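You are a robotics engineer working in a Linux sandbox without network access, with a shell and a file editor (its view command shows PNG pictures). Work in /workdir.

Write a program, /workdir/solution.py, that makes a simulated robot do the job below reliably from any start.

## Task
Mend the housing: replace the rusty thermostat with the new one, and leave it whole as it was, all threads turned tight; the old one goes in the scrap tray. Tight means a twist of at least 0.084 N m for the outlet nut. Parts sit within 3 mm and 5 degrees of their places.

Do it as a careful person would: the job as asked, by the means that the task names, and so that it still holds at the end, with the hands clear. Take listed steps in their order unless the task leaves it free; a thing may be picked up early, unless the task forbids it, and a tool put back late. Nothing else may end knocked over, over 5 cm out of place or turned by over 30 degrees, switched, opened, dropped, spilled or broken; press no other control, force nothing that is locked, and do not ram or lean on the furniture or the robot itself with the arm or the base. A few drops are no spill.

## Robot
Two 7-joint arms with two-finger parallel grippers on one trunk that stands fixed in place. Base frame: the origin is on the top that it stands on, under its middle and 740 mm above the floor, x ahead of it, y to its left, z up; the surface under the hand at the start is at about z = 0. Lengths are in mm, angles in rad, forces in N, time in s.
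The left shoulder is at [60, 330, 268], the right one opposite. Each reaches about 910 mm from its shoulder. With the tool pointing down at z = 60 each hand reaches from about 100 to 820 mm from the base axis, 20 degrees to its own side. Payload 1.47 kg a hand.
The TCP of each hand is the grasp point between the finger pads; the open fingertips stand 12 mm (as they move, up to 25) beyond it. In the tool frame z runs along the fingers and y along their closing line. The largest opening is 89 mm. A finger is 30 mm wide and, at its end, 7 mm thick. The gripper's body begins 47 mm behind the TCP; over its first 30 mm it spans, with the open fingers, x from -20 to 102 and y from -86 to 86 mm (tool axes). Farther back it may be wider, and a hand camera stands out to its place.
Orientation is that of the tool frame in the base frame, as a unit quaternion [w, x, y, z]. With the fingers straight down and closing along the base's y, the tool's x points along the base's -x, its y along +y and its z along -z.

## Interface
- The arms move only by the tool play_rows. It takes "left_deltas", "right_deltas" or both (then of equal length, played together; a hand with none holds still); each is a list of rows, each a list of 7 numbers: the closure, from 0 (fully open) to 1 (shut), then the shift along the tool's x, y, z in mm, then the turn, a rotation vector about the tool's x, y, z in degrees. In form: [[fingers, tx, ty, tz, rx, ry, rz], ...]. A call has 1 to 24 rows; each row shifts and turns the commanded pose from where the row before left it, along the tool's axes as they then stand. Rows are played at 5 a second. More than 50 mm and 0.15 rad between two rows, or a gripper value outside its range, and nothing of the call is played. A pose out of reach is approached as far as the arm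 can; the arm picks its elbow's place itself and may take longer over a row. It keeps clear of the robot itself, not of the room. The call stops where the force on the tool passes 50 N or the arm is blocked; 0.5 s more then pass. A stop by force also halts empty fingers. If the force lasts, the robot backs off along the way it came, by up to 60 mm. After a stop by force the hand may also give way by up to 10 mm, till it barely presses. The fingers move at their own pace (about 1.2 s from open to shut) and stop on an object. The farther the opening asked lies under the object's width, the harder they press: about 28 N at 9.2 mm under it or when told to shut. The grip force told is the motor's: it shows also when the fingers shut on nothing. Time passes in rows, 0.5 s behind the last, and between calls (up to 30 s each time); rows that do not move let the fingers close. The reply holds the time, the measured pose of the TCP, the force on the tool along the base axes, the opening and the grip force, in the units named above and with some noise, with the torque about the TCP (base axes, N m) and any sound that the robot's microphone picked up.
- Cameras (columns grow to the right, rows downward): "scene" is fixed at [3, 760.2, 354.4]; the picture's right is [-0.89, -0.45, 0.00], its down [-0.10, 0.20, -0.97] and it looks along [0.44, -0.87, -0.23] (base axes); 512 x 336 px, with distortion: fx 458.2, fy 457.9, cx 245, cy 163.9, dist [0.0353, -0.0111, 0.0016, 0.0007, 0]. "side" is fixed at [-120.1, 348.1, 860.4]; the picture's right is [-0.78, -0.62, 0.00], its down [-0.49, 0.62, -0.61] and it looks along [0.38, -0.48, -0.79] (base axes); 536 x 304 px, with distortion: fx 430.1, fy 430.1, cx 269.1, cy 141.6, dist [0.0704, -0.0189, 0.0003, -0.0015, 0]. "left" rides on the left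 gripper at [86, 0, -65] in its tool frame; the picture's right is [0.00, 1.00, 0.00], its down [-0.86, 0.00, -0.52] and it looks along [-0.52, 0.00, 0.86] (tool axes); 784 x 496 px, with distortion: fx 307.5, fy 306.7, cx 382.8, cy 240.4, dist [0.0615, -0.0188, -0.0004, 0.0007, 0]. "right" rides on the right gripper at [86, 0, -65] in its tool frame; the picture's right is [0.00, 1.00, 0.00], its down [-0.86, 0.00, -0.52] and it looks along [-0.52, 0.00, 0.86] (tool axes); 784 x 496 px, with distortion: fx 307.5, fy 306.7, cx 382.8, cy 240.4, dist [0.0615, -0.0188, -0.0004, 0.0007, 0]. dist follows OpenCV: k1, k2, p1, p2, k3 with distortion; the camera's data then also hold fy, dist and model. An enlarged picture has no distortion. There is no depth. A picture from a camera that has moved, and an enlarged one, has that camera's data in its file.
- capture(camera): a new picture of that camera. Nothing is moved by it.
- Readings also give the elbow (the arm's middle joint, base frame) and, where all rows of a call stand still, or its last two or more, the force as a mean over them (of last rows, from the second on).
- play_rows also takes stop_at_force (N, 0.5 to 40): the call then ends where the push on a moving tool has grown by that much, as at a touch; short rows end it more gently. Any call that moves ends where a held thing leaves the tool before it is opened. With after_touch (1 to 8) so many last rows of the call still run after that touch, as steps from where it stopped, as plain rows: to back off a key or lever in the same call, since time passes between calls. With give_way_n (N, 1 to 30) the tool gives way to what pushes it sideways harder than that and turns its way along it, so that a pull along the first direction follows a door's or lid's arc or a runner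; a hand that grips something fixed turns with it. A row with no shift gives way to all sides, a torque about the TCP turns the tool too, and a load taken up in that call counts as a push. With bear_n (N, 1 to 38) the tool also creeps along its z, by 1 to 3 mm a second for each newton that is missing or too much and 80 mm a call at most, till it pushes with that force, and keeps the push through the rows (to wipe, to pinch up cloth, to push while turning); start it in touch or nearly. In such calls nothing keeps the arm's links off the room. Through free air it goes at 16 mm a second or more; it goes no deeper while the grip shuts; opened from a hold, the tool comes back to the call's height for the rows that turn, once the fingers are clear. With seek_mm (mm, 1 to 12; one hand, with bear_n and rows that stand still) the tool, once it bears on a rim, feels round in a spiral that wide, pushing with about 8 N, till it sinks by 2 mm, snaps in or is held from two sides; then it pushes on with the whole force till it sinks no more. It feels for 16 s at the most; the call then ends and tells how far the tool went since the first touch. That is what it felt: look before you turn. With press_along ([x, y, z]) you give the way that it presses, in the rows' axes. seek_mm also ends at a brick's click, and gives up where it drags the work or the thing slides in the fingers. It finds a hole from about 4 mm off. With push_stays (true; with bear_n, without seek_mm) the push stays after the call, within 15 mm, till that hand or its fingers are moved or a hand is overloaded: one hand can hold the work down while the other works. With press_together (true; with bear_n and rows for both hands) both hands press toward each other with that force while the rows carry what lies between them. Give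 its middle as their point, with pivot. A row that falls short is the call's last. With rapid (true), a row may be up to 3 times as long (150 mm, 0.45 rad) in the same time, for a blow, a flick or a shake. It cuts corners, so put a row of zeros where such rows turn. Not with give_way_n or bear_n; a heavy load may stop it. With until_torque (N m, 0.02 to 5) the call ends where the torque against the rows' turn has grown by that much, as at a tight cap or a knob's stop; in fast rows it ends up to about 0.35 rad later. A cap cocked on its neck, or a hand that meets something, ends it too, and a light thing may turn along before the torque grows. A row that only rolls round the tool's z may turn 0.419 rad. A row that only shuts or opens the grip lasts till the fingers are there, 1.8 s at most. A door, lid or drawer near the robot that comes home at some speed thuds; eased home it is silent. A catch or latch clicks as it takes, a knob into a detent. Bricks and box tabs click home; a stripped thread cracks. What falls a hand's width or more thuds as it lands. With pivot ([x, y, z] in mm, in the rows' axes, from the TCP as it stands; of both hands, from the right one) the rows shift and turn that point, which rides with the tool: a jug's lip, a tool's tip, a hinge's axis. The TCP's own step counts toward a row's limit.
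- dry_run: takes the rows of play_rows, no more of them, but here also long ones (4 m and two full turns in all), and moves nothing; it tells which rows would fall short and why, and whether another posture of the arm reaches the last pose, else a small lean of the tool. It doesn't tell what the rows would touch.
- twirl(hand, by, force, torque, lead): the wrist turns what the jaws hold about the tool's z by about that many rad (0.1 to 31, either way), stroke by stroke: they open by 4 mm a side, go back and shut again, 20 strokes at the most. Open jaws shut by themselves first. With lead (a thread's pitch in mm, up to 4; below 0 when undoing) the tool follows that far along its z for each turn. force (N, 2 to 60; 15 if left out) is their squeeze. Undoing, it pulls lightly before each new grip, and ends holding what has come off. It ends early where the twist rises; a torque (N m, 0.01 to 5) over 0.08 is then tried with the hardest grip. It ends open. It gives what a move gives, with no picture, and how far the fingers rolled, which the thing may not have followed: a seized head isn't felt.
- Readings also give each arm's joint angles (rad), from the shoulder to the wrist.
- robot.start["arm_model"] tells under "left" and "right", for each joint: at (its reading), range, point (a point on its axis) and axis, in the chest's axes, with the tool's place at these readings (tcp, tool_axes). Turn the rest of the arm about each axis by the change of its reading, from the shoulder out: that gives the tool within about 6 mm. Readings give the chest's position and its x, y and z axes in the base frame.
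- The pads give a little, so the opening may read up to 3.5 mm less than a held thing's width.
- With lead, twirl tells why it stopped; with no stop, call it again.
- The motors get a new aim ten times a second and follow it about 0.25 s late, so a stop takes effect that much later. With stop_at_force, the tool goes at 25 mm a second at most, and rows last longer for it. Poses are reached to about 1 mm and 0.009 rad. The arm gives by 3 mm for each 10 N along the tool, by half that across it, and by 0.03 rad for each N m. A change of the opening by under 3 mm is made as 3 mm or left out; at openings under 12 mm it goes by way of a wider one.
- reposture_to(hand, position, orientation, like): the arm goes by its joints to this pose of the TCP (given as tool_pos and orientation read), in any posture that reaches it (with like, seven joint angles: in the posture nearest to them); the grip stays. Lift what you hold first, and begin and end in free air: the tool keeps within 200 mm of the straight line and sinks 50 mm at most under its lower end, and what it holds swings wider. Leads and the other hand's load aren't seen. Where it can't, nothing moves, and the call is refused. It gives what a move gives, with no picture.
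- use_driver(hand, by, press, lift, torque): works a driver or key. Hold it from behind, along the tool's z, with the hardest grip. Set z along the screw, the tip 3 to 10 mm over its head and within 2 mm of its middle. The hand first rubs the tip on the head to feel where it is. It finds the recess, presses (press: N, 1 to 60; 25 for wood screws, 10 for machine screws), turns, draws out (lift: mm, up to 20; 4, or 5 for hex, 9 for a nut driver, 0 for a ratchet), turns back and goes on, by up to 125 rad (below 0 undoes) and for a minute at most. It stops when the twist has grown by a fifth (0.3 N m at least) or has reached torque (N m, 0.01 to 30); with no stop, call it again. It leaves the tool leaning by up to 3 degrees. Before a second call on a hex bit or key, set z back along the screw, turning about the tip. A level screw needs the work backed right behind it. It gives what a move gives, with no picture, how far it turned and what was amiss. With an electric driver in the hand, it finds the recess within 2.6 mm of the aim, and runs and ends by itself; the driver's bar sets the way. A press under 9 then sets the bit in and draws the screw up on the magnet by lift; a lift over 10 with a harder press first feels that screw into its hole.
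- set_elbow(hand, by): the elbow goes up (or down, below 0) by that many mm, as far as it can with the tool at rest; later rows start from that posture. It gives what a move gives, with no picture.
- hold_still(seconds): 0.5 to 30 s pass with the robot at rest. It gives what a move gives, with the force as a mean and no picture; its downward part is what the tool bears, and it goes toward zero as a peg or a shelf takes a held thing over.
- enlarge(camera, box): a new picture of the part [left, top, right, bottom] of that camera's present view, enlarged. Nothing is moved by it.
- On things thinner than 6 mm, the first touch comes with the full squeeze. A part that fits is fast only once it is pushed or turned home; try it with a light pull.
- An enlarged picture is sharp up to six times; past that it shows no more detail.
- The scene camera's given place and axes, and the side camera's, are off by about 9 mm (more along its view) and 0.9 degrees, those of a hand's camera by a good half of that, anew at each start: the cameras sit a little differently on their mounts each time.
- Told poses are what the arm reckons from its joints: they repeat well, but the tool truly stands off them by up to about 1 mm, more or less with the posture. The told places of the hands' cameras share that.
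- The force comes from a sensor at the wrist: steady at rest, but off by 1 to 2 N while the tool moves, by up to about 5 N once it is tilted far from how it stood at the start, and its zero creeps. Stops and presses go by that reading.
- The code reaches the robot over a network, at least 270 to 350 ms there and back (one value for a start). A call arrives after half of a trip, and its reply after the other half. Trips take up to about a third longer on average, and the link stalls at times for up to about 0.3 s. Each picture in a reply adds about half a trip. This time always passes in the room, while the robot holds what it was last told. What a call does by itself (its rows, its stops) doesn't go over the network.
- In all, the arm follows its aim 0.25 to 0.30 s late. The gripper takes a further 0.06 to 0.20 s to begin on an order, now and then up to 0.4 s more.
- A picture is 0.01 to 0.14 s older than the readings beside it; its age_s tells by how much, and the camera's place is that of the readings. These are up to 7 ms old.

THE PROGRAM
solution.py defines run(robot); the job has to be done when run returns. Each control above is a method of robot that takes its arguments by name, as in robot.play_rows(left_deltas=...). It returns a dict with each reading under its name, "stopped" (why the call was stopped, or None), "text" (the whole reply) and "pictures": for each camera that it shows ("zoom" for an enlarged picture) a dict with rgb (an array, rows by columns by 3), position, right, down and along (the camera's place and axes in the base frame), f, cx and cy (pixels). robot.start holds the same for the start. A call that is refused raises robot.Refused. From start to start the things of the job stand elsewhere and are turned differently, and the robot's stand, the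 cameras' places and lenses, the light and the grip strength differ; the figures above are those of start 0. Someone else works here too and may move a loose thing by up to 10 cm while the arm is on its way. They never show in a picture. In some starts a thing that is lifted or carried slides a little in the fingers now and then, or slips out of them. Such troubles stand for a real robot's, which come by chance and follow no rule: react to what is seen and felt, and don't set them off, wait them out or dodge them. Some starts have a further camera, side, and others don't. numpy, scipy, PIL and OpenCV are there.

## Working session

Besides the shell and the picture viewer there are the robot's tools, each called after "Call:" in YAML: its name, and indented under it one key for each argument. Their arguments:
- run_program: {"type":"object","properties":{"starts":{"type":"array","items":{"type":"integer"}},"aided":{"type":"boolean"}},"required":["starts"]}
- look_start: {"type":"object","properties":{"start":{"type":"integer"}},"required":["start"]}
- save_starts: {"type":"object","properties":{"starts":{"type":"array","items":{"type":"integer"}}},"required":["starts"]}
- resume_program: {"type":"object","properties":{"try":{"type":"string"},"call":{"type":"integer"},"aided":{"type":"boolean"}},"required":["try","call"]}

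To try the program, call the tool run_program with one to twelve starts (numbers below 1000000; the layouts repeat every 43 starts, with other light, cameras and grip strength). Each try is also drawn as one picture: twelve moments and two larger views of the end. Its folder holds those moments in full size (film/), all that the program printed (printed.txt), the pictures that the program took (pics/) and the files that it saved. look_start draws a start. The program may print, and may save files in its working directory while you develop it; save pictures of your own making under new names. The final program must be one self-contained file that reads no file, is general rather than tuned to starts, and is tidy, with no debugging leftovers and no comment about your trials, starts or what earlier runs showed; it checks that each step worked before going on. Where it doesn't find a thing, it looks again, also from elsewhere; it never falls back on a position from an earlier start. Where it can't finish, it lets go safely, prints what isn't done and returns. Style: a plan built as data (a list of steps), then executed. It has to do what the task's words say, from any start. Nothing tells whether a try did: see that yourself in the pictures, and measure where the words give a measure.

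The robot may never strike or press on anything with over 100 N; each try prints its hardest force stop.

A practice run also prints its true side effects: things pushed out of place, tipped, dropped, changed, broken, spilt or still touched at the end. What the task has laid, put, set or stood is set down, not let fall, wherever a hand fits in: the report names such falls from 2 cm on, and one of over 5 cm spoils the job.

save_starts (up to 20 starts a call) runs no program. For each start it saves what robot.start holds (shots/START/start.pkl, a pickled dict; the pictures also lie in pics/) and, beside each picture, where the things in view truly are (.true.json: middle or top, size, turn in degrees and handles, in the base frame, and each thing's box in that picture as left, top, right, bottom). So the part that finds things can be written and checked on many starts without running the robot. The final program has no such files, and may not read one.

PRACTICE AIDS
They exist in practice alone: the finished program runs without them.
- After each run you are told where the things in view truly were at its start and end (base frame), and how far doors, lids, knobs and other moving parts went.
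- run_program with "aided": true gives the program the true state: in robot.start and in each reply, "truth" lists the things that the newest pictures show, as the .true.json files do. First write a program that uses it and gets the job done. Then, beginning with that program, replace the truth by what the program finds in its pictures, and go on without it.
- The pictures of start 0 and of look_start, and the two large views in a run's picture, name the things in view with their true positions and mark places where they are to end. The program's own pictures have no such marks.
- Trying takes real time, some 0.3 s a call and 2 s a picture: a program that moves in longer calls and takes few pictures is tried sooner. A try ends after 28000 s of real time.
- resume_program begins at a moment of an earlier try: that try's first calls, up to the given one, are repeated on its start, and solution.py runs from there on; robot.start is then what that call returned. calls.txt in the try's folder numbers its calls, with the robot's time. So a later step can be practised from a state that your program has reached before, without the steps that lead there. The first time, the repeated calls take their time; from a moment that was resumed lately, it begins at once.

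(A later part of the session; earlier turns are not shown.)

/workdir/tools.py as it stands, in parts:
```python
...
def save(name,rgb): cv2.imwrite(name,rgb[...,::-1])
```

Call:
run_program:
  starts: [1291,1294,1297,1300,1303,1306,1309,1312,1315,1318]
  aided: false

```text
start 1291: the program ran to its end; ended at 902 s after 374 calls; force stops 0; side effects: none; picture: runs/047_start1291/film.png
truly, at the start (base frame, mm): new thermostat middle [273.0, 81.0, 21.0], turned -163.0 degrees; outlet gasket middle [450.0, 18.0, 64.0], turned 0.0 degrees; water outlet middle [450.0, 46.0, 102.0], turned 0.0 degrees; outlet nut middle [401.0, 30.0, 90.0], turned 0.0 degrees; outlet nut middle [499.0, 30.0, 90.0], turned 0.0 degrees; scrap tray top [770.0, 60.0, 4.0], turned 0.0 degrees; thermostat leaflet middle [367.0, 336.0, 133.0], turned 4.0 degrees; thermostat housing middle [450.0, 26.0, 49.0], turned 0.0 degrees; spares board middle [160.0, 40.0, 17.0], turned 0.0 degrees
truly, at the end (base frame, mm): new thermostat middle [450.0, 29.0, 56.0], turned -1.0 degrees; outlet gasket middle [449.0, 17.0, 64.0], turned -1.0 degrees; water outlet middle [450.0, 45.0, 101.0], turned -1.0 degrees; outlet nut middle [400.0, 29.0, 90.0], turned 167.0 degrees; outlet nut middle [498.0, 28.0, 90.0], turned 113.0 degrees; rusty thermostat middle [745.0, 34.0, 25.0], turned 28.0 degrees; scrap tray top [770.0, 60.0, 4.0], turned 0.0 degrees; thermostat housing middle [449.0, 25.0, 49.0], turned -1.0 degrees; thermostat leaflet middle [367.0, 336.0, 133.0], turned 4.0 degrees; spares board middle [160.0, 40.0, 17.0], turned 0.0 degrees; scrap tray middle [770.0, 60.0, 15.0], turned 0.0 degrees
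done: find the housing
done: choose the arm
done: calibrate the hand camera
done: find the new thermostat and stand it up
done: take off the first nut
done: take off the second nut
setback (take off the outlet): the outlet has slipped out of the fingers
done: take off the outlet
done: take off the gasket
done: put the rusty thermostat in the scrap tray
setback (seat the new thermostat): the new thermostat is not where it was
done: seat the new thermostat
done: put the gasket back
done: put the outlet back
done: screw on the first nut
done: screw on the second nut
done: check that the first nut is still tight
done: take the hand away

start 1294: the program ran to its end; ended at 880 s after 368 calls; force stops 0; side effects: none; picture: runs/047_start1294/film.png
truly, at the start (base frame, mm): new thermostat middle [416.0, 122.0, 21.0], turned -110.0 degrees; outlet gasket middle [550.0, 18.0, 64.0], turned 0.0 degrees; water outlet middle [550.0, 46.0, 102.0], turned 0.0 degrees; outlet nut middle [501.0, 30.0, 90.0], turned 0.0 degrees; outlet nut middle [599.0, 30.0, 90.0], turned 0.0 degrees; scrap tray top [870.0, 60.0, 4.0], turned 0.0 degrees; thermostat housing middle [550.0, 26.0, 49.0], turned 0.0 degrees; thermostat leaflet middle [431.0, 312.0, 133.0], turned -8.0 degrees; spares board middle [260.0, 40.0, 17.0], turned 0.0 degrees
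truly, at the end (base frame, mm): new thermostat middle [550.0, 28.0, 56.0], turned 179.0 degrees; outlet gasket middle [549.0, 16.0, 64.0], turned -2.0 degrees; water outlet middle [550.0, 44.0, 101.0], turned -2.0 degrees; outlet nut middle [501.0, 30.0, 90.0], turned -29.0 degrees; outlet nut middle [599.0, 26.0, 90.0], turned 35.0 degrees; rusty thermostat middle [835.0, 25.0, 25.0], turned 25.0 degrees; scrap tray top [870.0, 60.0, 4.0], turned 0.0 degrees; thermostat housing middle [550.0, 24.0, 49.0], turned -2.0 degrees; thermostat leaflet middle [431.0, 312.0, 133.0], turned -8.0 degrees; spares board middle [260.0, 40.0, 17.0], turned 0.0 degrees; scrap tray middle [870.0, 60.0, 15.0], turned 0.0 degrees
done: find the housing
done: choose the arm
done: calibrate the hand camera
done: find the new thermostat and stand it up
done: take off the first nut
done: take off the second nut
done: take off the outlet
done: take off the gasket
done: put the rusty thermostat in the scrap tray
done: seat the new thermostat
done: put the gasket back
done: put the outlet back
done: screw on the first nut
done: screw on the second nut
done: check that the first nut is still tight
done: take the hand away

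start 1297: the program ran to its end; ended at 898 s after 362 calls; force stops 0; side effects: none; picture: runs/047_start1297/film.png
truly, at the start (base frame, mm): new thermostat middle [231.0, 227.0, 21.0], turned -70.0 degrees; outlet gasket middle [550.0, 18.0, 64.0], turned 0.0 degrees; water outlet middle [550.0, 46.0, 102.0], turned 0.0 degrees; outlet nut middle [501.0, 30.0, 90.0], turned 0.0 degrees; outlet nut middle [599.0, 30.0, 90.0], turned 0.0 degrees; scrap tray top [870.0, 60.0, 4.0], turned 0.0 degrees; thermostat leaflet middle [660.0, 253.0, 133.0], turned 1.0 degrees; thermostat housing middle [550.0, 26.0, 49.0], turned 0.0 degrees; spares board middle [260.0, 40.0, 17.0], turned 0.0 degrees
truly, at the end (base frame, mm): new thermostat middle [550.0, 30.0, 56.0], turned 179.0 degrees; outlet gasket middle [551.0, 18.0, 64.0], turned -1.0 degrees; water outlet middle [551.0, 46.0, 101.0], turned -1.0 degrees; outlet nut middle [501.0, 30.0, 90.0], turned 82.0 degrees; outlet nut middle [599.0, 28.0, 90.0], turned -19.0 degrees; rusty thermostat middle [838.0, 25.0, 25.0], turned 25.0 degrees; scrap tray top [870.0, 60.0, 4.0], turned 0.0 degrees; thermostat housing middle [550.0, 25.0, 49.0], turned -1.0 degrees; thermostat leaflet middle [660.0, 253.0, 133.0], turned 1.0 degrees; spares board middle [260.0, 40.0, 17.0], turned 0.0 degrees; scrap tray middle [870.0, 60.0, 15.0], turned 0.0 degrees
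done: find the housing
done: choose the arm
done: calibrate the hand camera
done: find the new thermostat and stand it up
done: take off the first nut
done: take off the second nut
done: take off the outlet
done: take off the gasket
done: put the rusty thermostat in the scrap tray
done: seat the new thermostat
done: put the gasket back
done: put the outlet back
done: screw on the first nut
done: screw on the second nut
done: check that the first nut is still tight
done: take the hand away

start 1300: the program ran to its end; ended at 862 s after 361 calls; force stops 0; side effects: none; picture: runs/047_start1300/film.png
truly, at the start (base frame, mm): new thermostat middle [348.0, 63.0, 21.0], turned -158.0 degrees; outlet gasket middle [500.0, 18.0, 64.0], turned 0.0 degrees; water outlet middle [500.0, 46.0, 102.0], turned 0.0 degrees; outlet nut middle [451.0, 30.0, 90.0], turned 0.0 degrees; outlet nut middle [549.0, 30.0, 90.0], turned 0.0 degrees; scrap tray top [820.0, 60.0, 4.0], turned 0.0 degrees; thermostat leaflet middle [502.0, 293.0, 133.0], turned -10.0 degrees; spares board middle [210.0, 40.0, 17.0], turned 0.0 degrees; thermostat housing middle [500.0, 26.0, 49.0], turned 0.0 degrees
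truly, at the end (base frame, mm): new thermostat middle [498.0, 31.0, 56.0], turned 180.0 degrees; outlet gasket middle [499.0, 19.0, 64.0], turned 0.0 degrees; water outlet middle [499.0, 47.0, 101.0], turned 0.0 degrees; outlet nut middle [450.0, 31.0, 90.0], turned 99.0 degrees; outlet nut middle [548.0, 31.0, 90.0], turned -17.0 degrees; rusty thermostat middle [787.0, 25.0, 25.0], turned 26.0 degrees; scrap tray top [820.0, 60.0, 4.0], turned 0.0 degrees; thermostat housing middle [499.0, 27.0, 49.0], turned 0.0 degrees; thermostat leaflet middle [502.0, 293.0, 133.0], turned -10.0 degrees; spares board middle [210.0, 40.0, 17.0], turned 0.0 degrees; scrap tray middle [820.0, 60.0, 15.0], turned 0.0 degrees
done: find the housing
done: choose the arm
done: calibrate the hand camera
done: find the new thermostat and stand it up
done: take off the first nut
done: take off the second nut
done: take off the outlet
done: take off the gasket
done: put the rusty thermostat in the scrap tray
done: seat the new thermostat
done: put the gasket back
done: put the outlet back
done: screw on the first nut
done: screw on the second nut
done: check that the first nut is still tight
done: take the hand away

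start 1303: the program ran to its end; ended at 931 s after 384 calls; force stops 0; side effects: none; picture: runs/047_start1303/film.png
truly, at the start (base frame, mm): new thermostat middle [313.0, 187.0, 21.0], turned 141.0 degrees; outlet gasket middle [218.0, 50.0, 64.0], turned -90.0 degrees; water outlet middle [246.0, 50.0, 102.0], turned -90.0 degrees; outlet nut middle [230.0, 99.0, 90.0], turned -90.0 degrees; outlet nut middle [230.0, 1.0, 90.0], turned -90.0 degrees; scrap tray top [260.0, -270.0, 4.0], turned -90.0 degrees; thermostat leaflet middle [536.0, 73.0, 133.0], turned -94.0 degrees; spares board middle [240.0, 340.0, 17.0], turned -90.0 degrees; thermostat housing middle [226.0, 50.0, 49.0], turned -90.0 degrees; scrap tray middle [260.0, -270.0, 15.0], turned -90.0 degrees
truly, at the end (base frame, mm): new thermostat middle [230.0, 49.0, 56.0], turned 88.0 degrees; outlet gasket middle [217.0, 50.0, 64.0], turned -91.0 degrees; water outlet middle [245.0, 49.0, 101.0], turned -92.0 degrees; outlet nut middle [230.0, 98.0, 90.0], turned 9.0 degrees; outlet nut middle [228.0, 0.0, 90.0], turned 7.0 degrees; rusty thermostat middle [244.0, -255.0, 25.0], turned -73.0 degrees; scrap tray top [260.0, -270.0, 4.0], turned -90.0 degrees; thermostat housing middle [225.0, 49.0, 49.0], turned -91.0 degrees; thermostat leaflet middle [536.0, 73.0, 133.0], turned -94.0 degrees; spares board middle [240.0, 340.0, 17.0], turned -90.0 degrees; scrap tray middle [260.0, -270.0, 15.0], turned -90.0 degrees
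done: find the housing
done: choose the arm
done: calibrate the hand camera
done: find the new thermostat and stand it up
done: take off the first nut
done: take off the second nut
done: take off the outlet
done: take off the gasket
done: put the rusty thermostat in the scrap tray
done: seat the new thermostat
done: put the gasket back
done: put the outlet back
done: screw on the first nut
setback (screw on the second nut): the second nut is not where it was
done: screw on the second nut
done: check that the first nut is still tight
done: take the hand away

start 1306: the program ran to its end; ended at 898 s after 384 calls; force stops 0; side effects: none; picture: runs/047_start1306/film.png
truly, at the start (base frame, mm): new thermostat middle [523.0, -101.0, 21.0], turned 18.0 degrees; outlet gasket middle [550.0, 18.0, 64.0], turned 0.0 degrees; water outlet middle [550.0, 46.0, 102.0], turned 0.0 degrees; outlet nut middle [501.0, 30.0, 90.0], turned 0.0 degrees; outlet nut middle [599.0, 30.0, 90.0], turned 0.0 degrees; scrap tray top [870.0, 60.0, 4.0], turned 0.0 degrees; thermostat leaflet middle [459.0, 297.0, 133.0], turned -17.0 degrees; thermostat housing middle [550.0, 26.0, 49.0], turned 0.0 degrees; spares board middle [260.0, 40.0, 17.0], turned 0.0 degrees
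truly, at the end (base frame, mm): new thermostat middle [549.0, 30.0, 56.0], turned -1.0 degrees; outlet gasket middle [549.0, 18.0, 64.0], turned -1.0 degrees; water outlet middle [549.0, 45.0, 101.0], turned -1.0 degrees; outlet nut middle [500.0, 30.0, 90.0], turned -25.0 degrees; outlet nut middle [598.0, 29.0, 90.0], turned -24.0 degrees; rusty thermostat middle [837.0, 25.0, 25.0], turned 24.0 degrees; scrap tray top [870.0, 60.0, 4.0], turned 0.0 degrees; thermostat housing middle [549.0, 26.0, 49.0], turned -1.0 degrees; thermostat leaflet middle [459.0, 297.0, 133.0], turned -17.0 degrees; spares board middle [260.0, 40.0, 17.0], turned 0.0 degrees; scrap tray middle [870.0, 60.0, 15.0], turned 0.0 degrees
done: find the housing
done: choose the arm
done: calibrate the hand camera
done: find the new thermostat and stand it up
done: take off the first nut
done: take off the second nut
done: take off the outlet
done: take off the gasket
done: put the rusty thermostat in the scrap tray
done: seat the new thermostat
setback (put the gasket back): the fingers met something on the way to the gasket
done: put the gasket back
done: put the outlet back
done: screw on the first nut
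done: screw on the second nut
done: check that the first nut is still tight
done: take the hand away

start 1309: the program ran to its end; ended at 855 s after 360 calls; force stops 0; side effects: none; picture: runs/047_start1309/film.png
truly, at the start (base frame, mm): new thermostat middle [393.0, 167.0, 21.0], turned 54.0 degrees; outlet gasket middle [500.0, 18.0, 64.0], turned 0.0 degrees; water outlet middle [500.0, 46.0, 102.0], turned 0.0 degrees; outlet nut middle [451.0, 30.0, 90.0], turned 0.0 degrees; outlet nut middle [549.0, 30.0, 90.0], turned 0.0 degrees; scrap tray top [820.0, 60.0, 4.0], turned 0.0 degrees; thermostat leaflet middle [392.0, 343.0, 133.0], turned -3.0 degrees; thermostat housing middle [500.0, 26.0, 49.0], turned 0.0 degrees; spares board middle [210.0, 40.0, 17.0], turned 0.0 degrees
truly, at the end (base frame, mm): new thermostat middle [501.0, 30.0, 56.0], turned 0.0 degrees; outlet gasket middle [500.0, 19.0, 64.0], turned 0.0 degrees; water outlet middle [500.0, 46.0, 101.0], turned 0.0 degrees; outlet nut middle [451.0, 30.0, 90.0], turned -27.0 degrees; outlet nut middle [549.0, 30.0, 90.0], turned 41.0 degrees; rusty thermostat middle [789.0, 28.0, 25.0], turned 26.0 degrees; scrap tray top [820.0, 60.0, 4.0], turned 0.0 degrees; thermostat housing middle [500.0, 26.0, 49.0], turned 0.0 degrees; spares board middle [210.0, 40.0, 17.0], turned 0.0 degrees; thermostat leaflet middle [392.0, 343.0, 133.0], turned -3.0 degrees; scrap tray middle [820.0, 60.0, 15.0], turned 0.0 degrees
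done: find the housing
done: choose the arm
done: calibrate the hand camera
done: find the new thermostat and stand it up
done: take off the first nut
done: take off the second nut
done: take off the outlet
done: take off the gasket
done: put the rusty thermostat in the scrap tray
done: seat the new thermostat
done: put the gasket back
done: put the outlet back
done: screw on the first nut
done: screw on the second nut
done: check that the first nut is still tight
done: take the hand away

start 1312: the program ran to its end; ended at 948 s after 396 calls; force stops 0; side effects: none; picture: runs/047_start1312/film.png
truly, at the start (base frame, mm): new thermostat middle [248.0, 257.0, 21.0], turned -79.0 degrees; outlet gasket middle [550.0, 18.0, 64.0], turned 0.0 degrees; water outlet middle [550.0, 46.0, 102.0], turned 0.0 degrees; outlet nut middle [501.0, 30.0, 90.0], turned 0.0 degrees; outlet nut middle [599.0, 30.0, 90.0], turned 0.0 degrees; scrap tray top [870.0, 60.0, 4.0], turned 0.0 degrees; thermostat leaflet middle [521.0, 279.0, 133.0], turned -8.0 degrees; spares board middle [260.0, 40.0, 17.0], turned 0.0 degrees; thermostat housing middle [550.0, 26.0, 49.0], turned 0.0 degrees
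truly, at the end (base frame, mm): new thermostat middle [551.0, 27.0, 56.0], turned 177.0 degrees; outlet gasket middle [550.0, 16.0, 64.0], turned -3.0 degrees; water outlet middle [552.0, 44.0, 101.0], turned -3.0 degrees; outlet nut middle [502.0, 30.0, 90.0], turned 92.0 degrees; outlet nut middle [600.0, 26.0, 90.0], turned -26.0 degrees; rusty thermostat middle [837.0, 25.0, 25.0], turned 25.0 degrees; scrap tray top [870.0, 60.0, 4.0], turned 0.0 degrees; thermostat housing middle [550.0, 24.0, 49.0], turned -3.0 degrees; thermostat leaflet middle [522.0, 281.0, 133.0], turned -8.0 degrees; spares board middle [260.0, 40.0, 17.0], turned 0.0 degrees; scrap tray middle [870.0, 60.0, 15.0], turned 0.0 degrees
done: find the housing
done: choose the arm
done: calibrate the hand camera
done: find the new thermostat and stand it up
done: take off the first nut
done: take off the second nut
done: take off the outlet
done: take off the gasket
done: put the rusty thermostat in the scrap tray
setback (seat the new thermostat): the fingers met something on the way to the new thermostat
done: seat the new thermostat
done: put the gasket back
done: put the outlet back
done: screw on the first nut
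done: screw on the second nut
done: check that the first nut is still tight
done: take the hand away

start 1315: the program ran to its end; ended at 869 s after 372 calls; force stops 0; side effects: none; picture: runs/047_start1315/film.png
truly, at the start (base frame, mm): new thermostat middle [263.0, 203.0, 21.0], turned -136.0 degrees; outlet gasket middle [218.0, 50.0, 64.0], turned -90.0 degrees; water outlet middle [246.0, 50.0, 102.0], turned -90.0 degrees; outlet nut middle [230.0, 99.0, 90.0], turned -90.0 degrees; outlet nut middle [230.0, 1.0, 90.0], turned -90.0 degrees; scrap tray top [260.0, -270.0, 4.0], turned -90.0 degrees; thermostat leaflet middle [530.0, 109.0, 133.0], turned -92.0 degrees; spares board middle [240.0, 340.0, 17.0], turned -90.0 degrees; thermostat housing middle [226.0, 50.0, 49.0], turned -90.0 degrees; scrap tray middle [260.0, -270.0, 15.0], turned -90.0 degrees
truly, at the end (base frame, mm): new thermostat middle [229.0, 51.0, 56.0], turned 88.0 degrees; outlet gasket middle [217.0, 52.0, 64.0], turned -92.0 degrees; water outlet middle [245.0, 50.0, 101.0], turned -92.0 degrees; outlet nut middle [230.0, 100.0, 90.0], turned 5.0 degrees; outlet nut middle [227.0, 2.0, 90.0], turned 62.0 degrees; rusty thermostat middle [245.0, -255.0, 25.0], turned -72.0 degrees; scrap tray top [260.0, -270.0, 4.0], turned -90.0 degrees; thermostat housing middle [225.0, 51.0, 49.0], turned -92.0 degrees; thermostat leaflet middle [530.0, 109.0, 133.0], turned -92.0 degrees; spares board middle [240.0, 340.0, 17.0], turned -90.0 degrees; scrap tray middle [260.0, -270.0, 15.0], turned -90.0 degrees
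done: find the housing
done: choose the arm
done: calibrate the hand camera
done: find the new thermostat and stand it up
done: take off the first nut
done: take off the second nut
done: take off the outlet
done: take off the gasket
done: put the rusty thermostat in the scrap tray
done: seat the new thermostat
done: put the gasket back
done: put the outlet back
done: screw on the first nut
done: screw on the second nut
done: check that the first nut is still tight
done: take the hand away

start 1318: the program ran to its end; ended at 878 s after 366 calls; force stops 0; side effects: none; picture: runs/047_start1318/film.png
truly, at the start (base frame, mm): new thermostat middle [352.0, 76.0, 21.0], turned -123.0 degrees; outlet gasket middle [218.0, 50.0, 64.0], turned -90.0 degrees; water outlet middle [246.0, 50.0, 102.0], turned -90.0 degrees; outlet nut middle [230.0, 99.0, 90.0], turned -90.0 degrees; outlet nut middle [230.0, 1.0, 90.0], turned -90.0 degrees; scrap tray top [260.0, -270.0, 4.0], turned -90.0 degrees; thermostat leaflet middle [517.0, 104.0, 133.0], turned -91.0 degrees; spares board middle [240.0, 340.0, 17.0], turned -90.0 degrees; scrap tray middle [260.0, -270.0, 15.0], turned -90.0 degrees; thermostat housing middle [226.0, 50.0, 49.0], turned -90.0 degrees
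truly, at the end (base frame, mm): new thermostat middle [229.0, 50.0, 56.0], turned -90.0 degrees; outlet gasket middle [218.0, 50.0, 64.0], turned -90.0 degrees; water outlet middle [246.0, 49.0, 101.0], turned -90.0 degrees; outlet nut middle [230.0, 99.0, 90.0], turned 3.0 degrees; outlet nut middle [230.0, 1.0, 90.0], turned 78.0 degrees; rusty thermostat middle [245.0, -254.0, 25.0], turned -73.0 degrees; scrap tray top [260.0, -270.0, 4.0], turned -90.0 degrees; thermostat housing middle [226.0, 50.0, 49.0], turned -90.0 degrees; thermostat leaflet middle [517.0, 104.0, 133.0], turned -91.0 degrees; spares board middle [240.0, 340.0, 17.0], turned -90.0 degrees; scrap tray middle [260.0, -270.0, 15.0], turned -90.0 degrees
done: find the housing
done: choose the arm
done: calibrate the hand camera
done: find the new thermostat and stand it up
done: take off the first nut
done: take off the second nut
done: take off the outlet
done: take off the gasket
done: put the rusty thermostat in the scrap tray
done: seat the new thermostat
done: put the gasket back
done: put the outlet back
done: screw on the first nut
done: screw on the second nut
done: check that the first nut is still tight
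done: take the hand away
```

```bash
cd /workdir; cmp solution.py solution_045.py && echo SAME; ls runs/047_start1291 runs/047_start1291/film; tail -30 runs/047_start1291/calls.txt | cut -c1-260; python3 -c "
from PIL import Image
print(Image.open('runs/047_start1291/film.png').size)"
```

```text
SAME
runs/047_start1291:
calls.txt
film
film.png
pics
printed.txt
solution.py

runs/047_start1291/film:
00_0s.png
01_45s.png
02_72s.png
03_111s.png
04_139s.png
05_210s.png
06_261s.png
07_380s.png
08_479s.png
09_662s.png
10_778s.png
11_902s.png
345 863.1 s play_rows
346 864.5 s play_rows
347 865.5 s play_rows
348 866.6 s play_rows
349 867.7 s play_rows
350 868.8 s play_rows
351 869.8 s play_rows
352 871.3 s play_rows
353 872.6 s play_rows
354 872.9 s capture
355 875.3 s play_rows
356 875.7 s capture
357 878.1 s play_rows
358 879.9 s play_rows
359 880.2 s capture
360 882.0 s play_rows
361 883.9 s play_rows
362 885.6 s play_rows
363 886.8 s play_rows
364 887.8 s play_rows
365 888.9 s play_rows
366 890.0 s play_rows
367 891.0 s play_rows
368 892.1 s play_rows
369 893.6 s play_rows
370 894.9 s play_rows
371 895.2 s capture
372 897.3 s play_rows
373 901.0 s play_rows
374 902.2 s play_rows
(1280, 1000)
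```

View /workdir/runs/047_start1291/film.png

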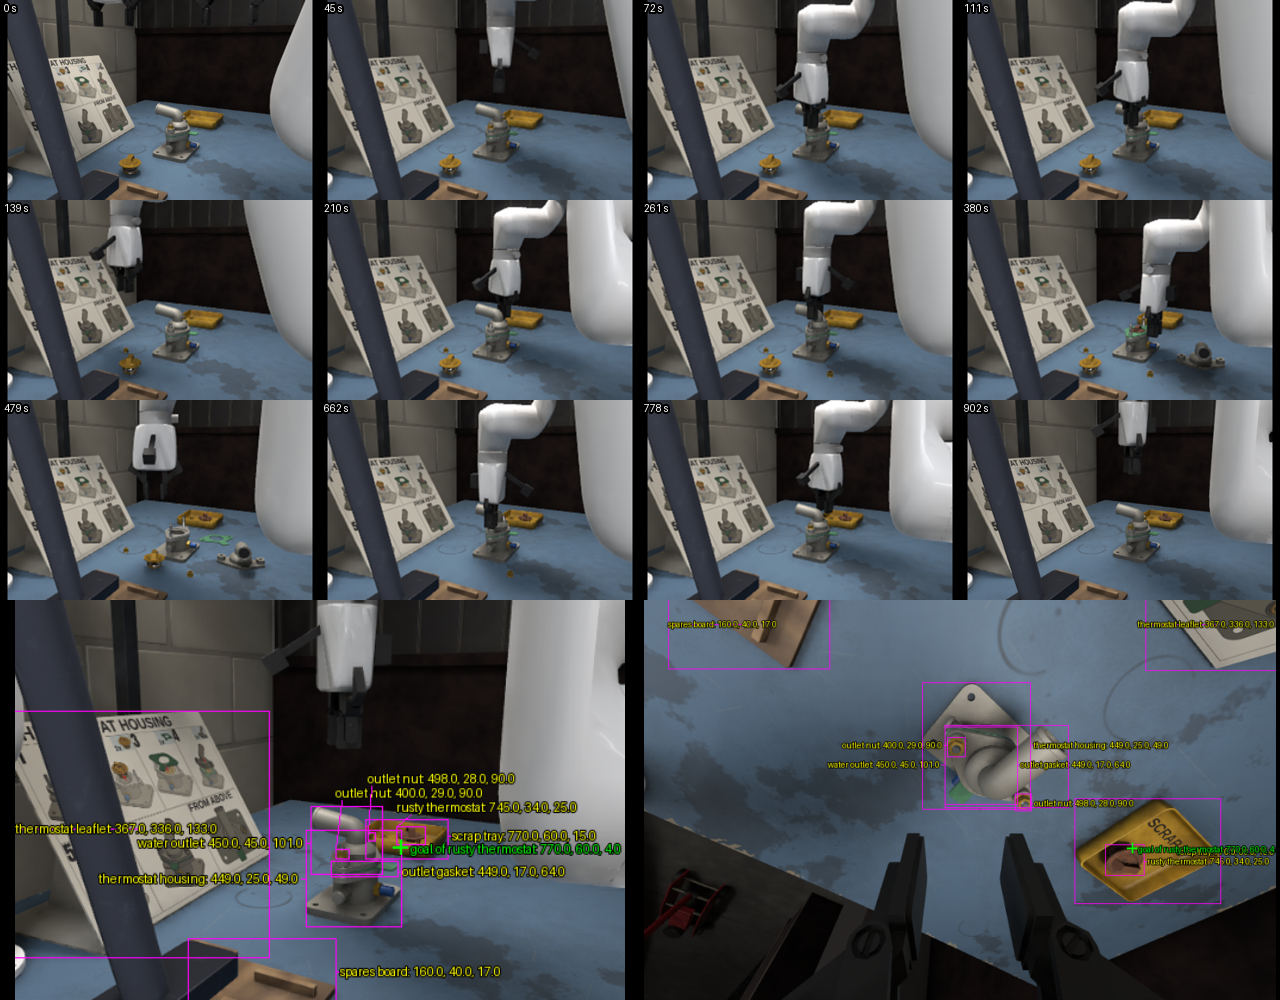

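```bash
cd /workdir && python3 -c "
from PIL import Image, ImageDraw
S=[1294,1297,1300,1303,1306,1309,1312,1315,1318]
W=Image.new('RGB',(1920,1200))
for k,s in enumerate(S):
    im=Image.open(f'runs/047_start{s}/film.png').convert('RGB').crop((640,600,1280,1000))
    ImageDraw.Draw(im).text((8,8),str(s),fill=(255,255,255))
    W.paste(im,((k%3)*640,(k//3)*400))
W.save('ends_047.png')"; for s in runs/047_start*; do cmp $s/solution.py solution.py || echo DIFF $s; done; grep -c "NOT DONE" runs/047_start*/printed.txt
```

```text
runs/047_start1291/printed.txt:0
runs/047_start1294/printed.txt:0
runs/047_start1297/printed.txt:0
runs/047_start1300/printed.txt:0
runs/047_start1303/printed.txt:0
runs/047_start1306/printed.txt:0
runs/047_start1309/printed.txt:0
runs/047_start1312/printed.txt:0
runs/047_start1315/printed.txt:0
runs/047_start1318/printed.txt:0
```

View /workdir/ends_047.png

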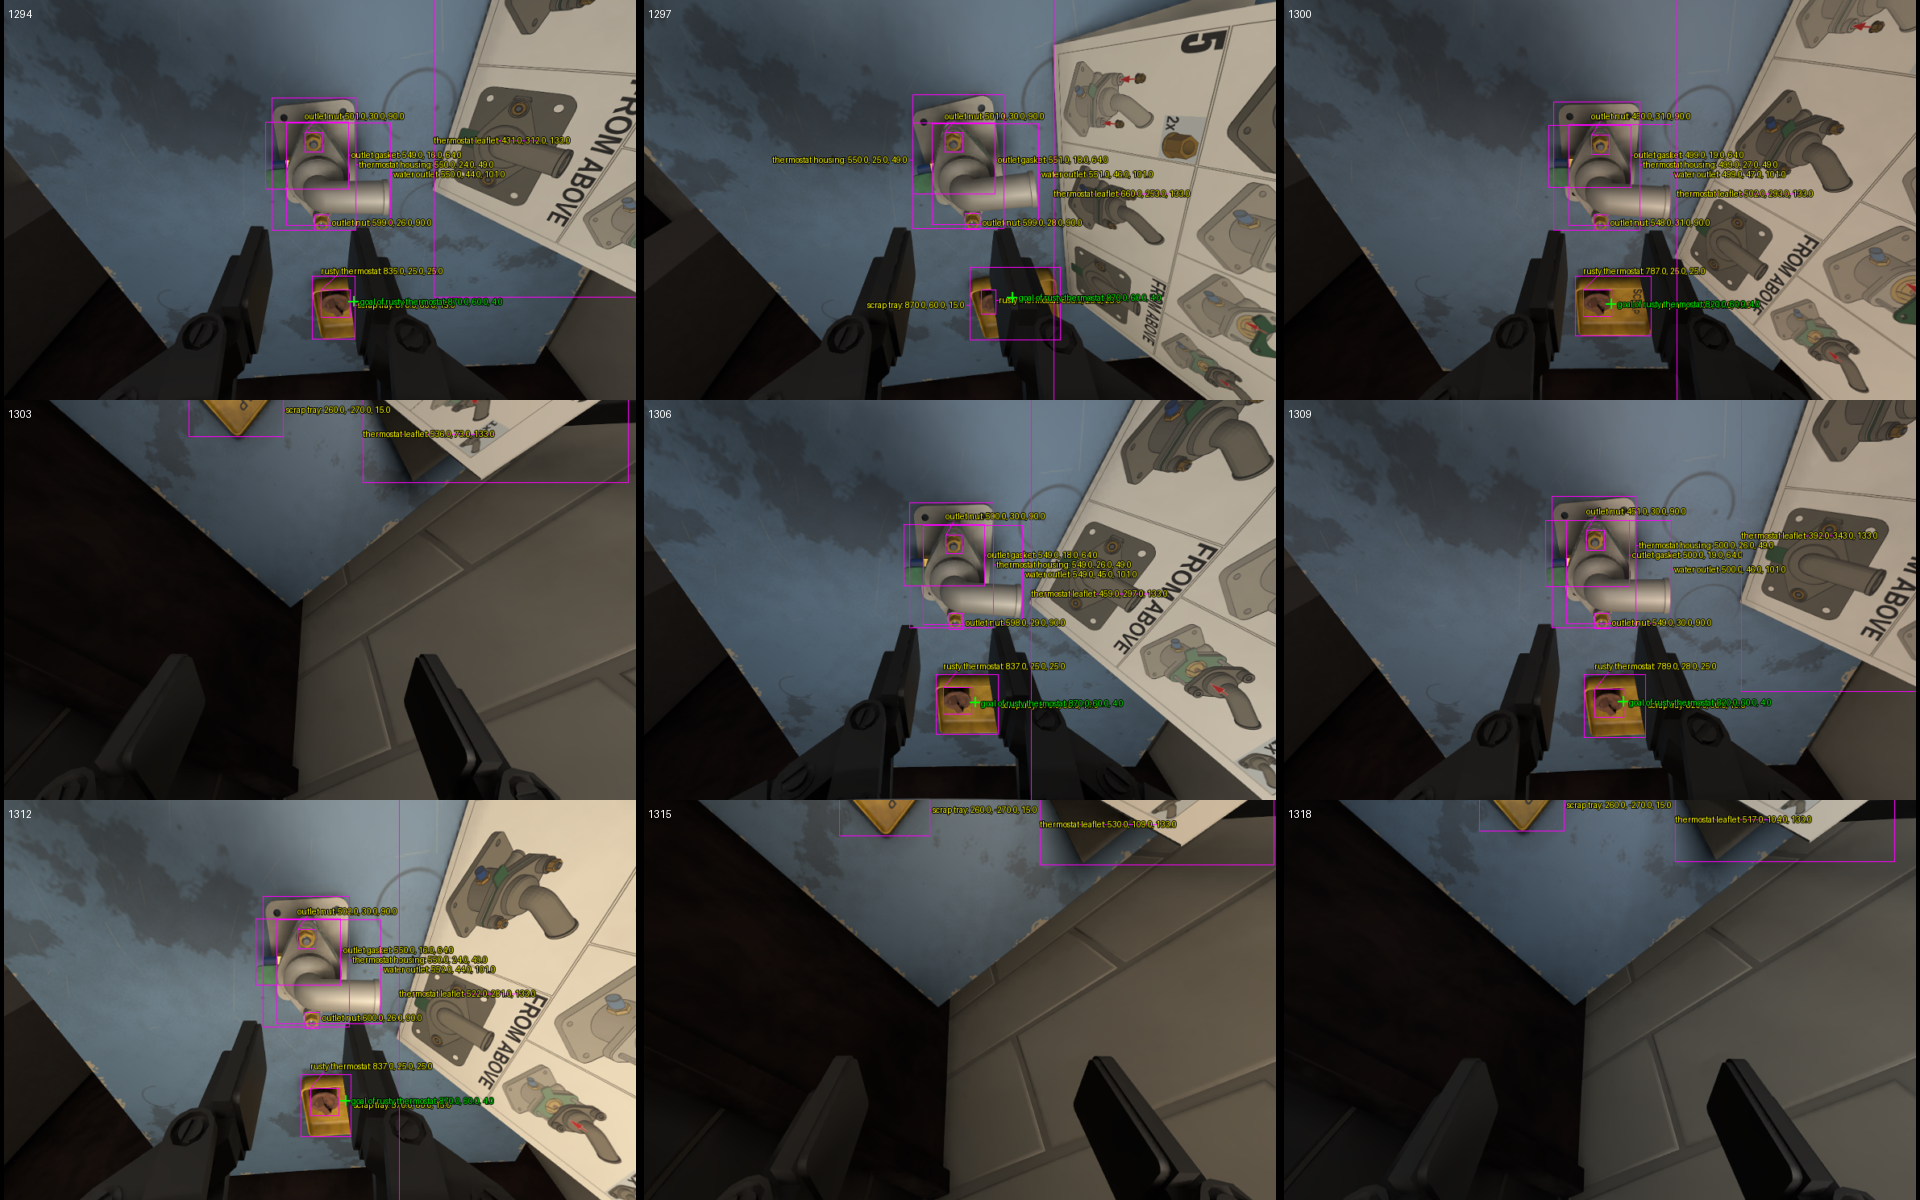

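```bash
cd /workdir && python3 -c "
from PIL import Image, ImageDraw
S=[1303,1315,1318]
W=Image.new('RGB',(1920,400))
for k,s in enumerate(S):
    im=Image.open(f'runs/047_start{s}/film.png').convert('RGB').crop((0,600,640,1000))
    ImageDraw.Draw(im).text((8,8),str(s),fill=(255,255,255))
    W.paste(im,(k*640,0))
W.save('ends_047b.png')"
```

```text
(no output)
```

View /workdir/ends_047b.png

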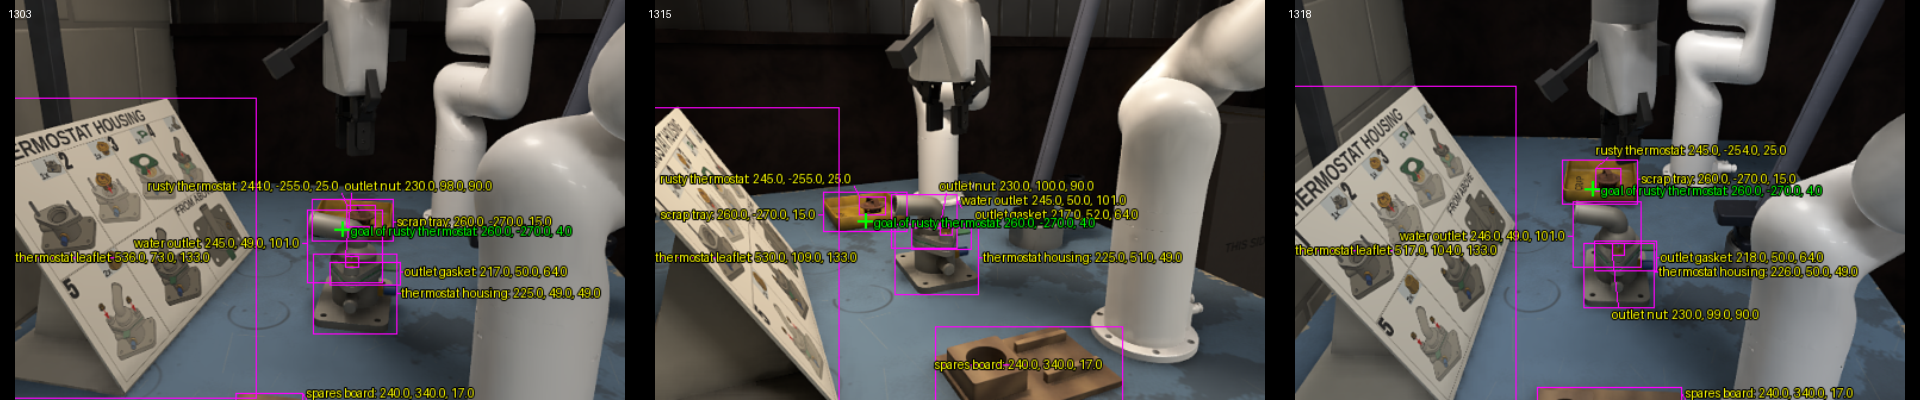

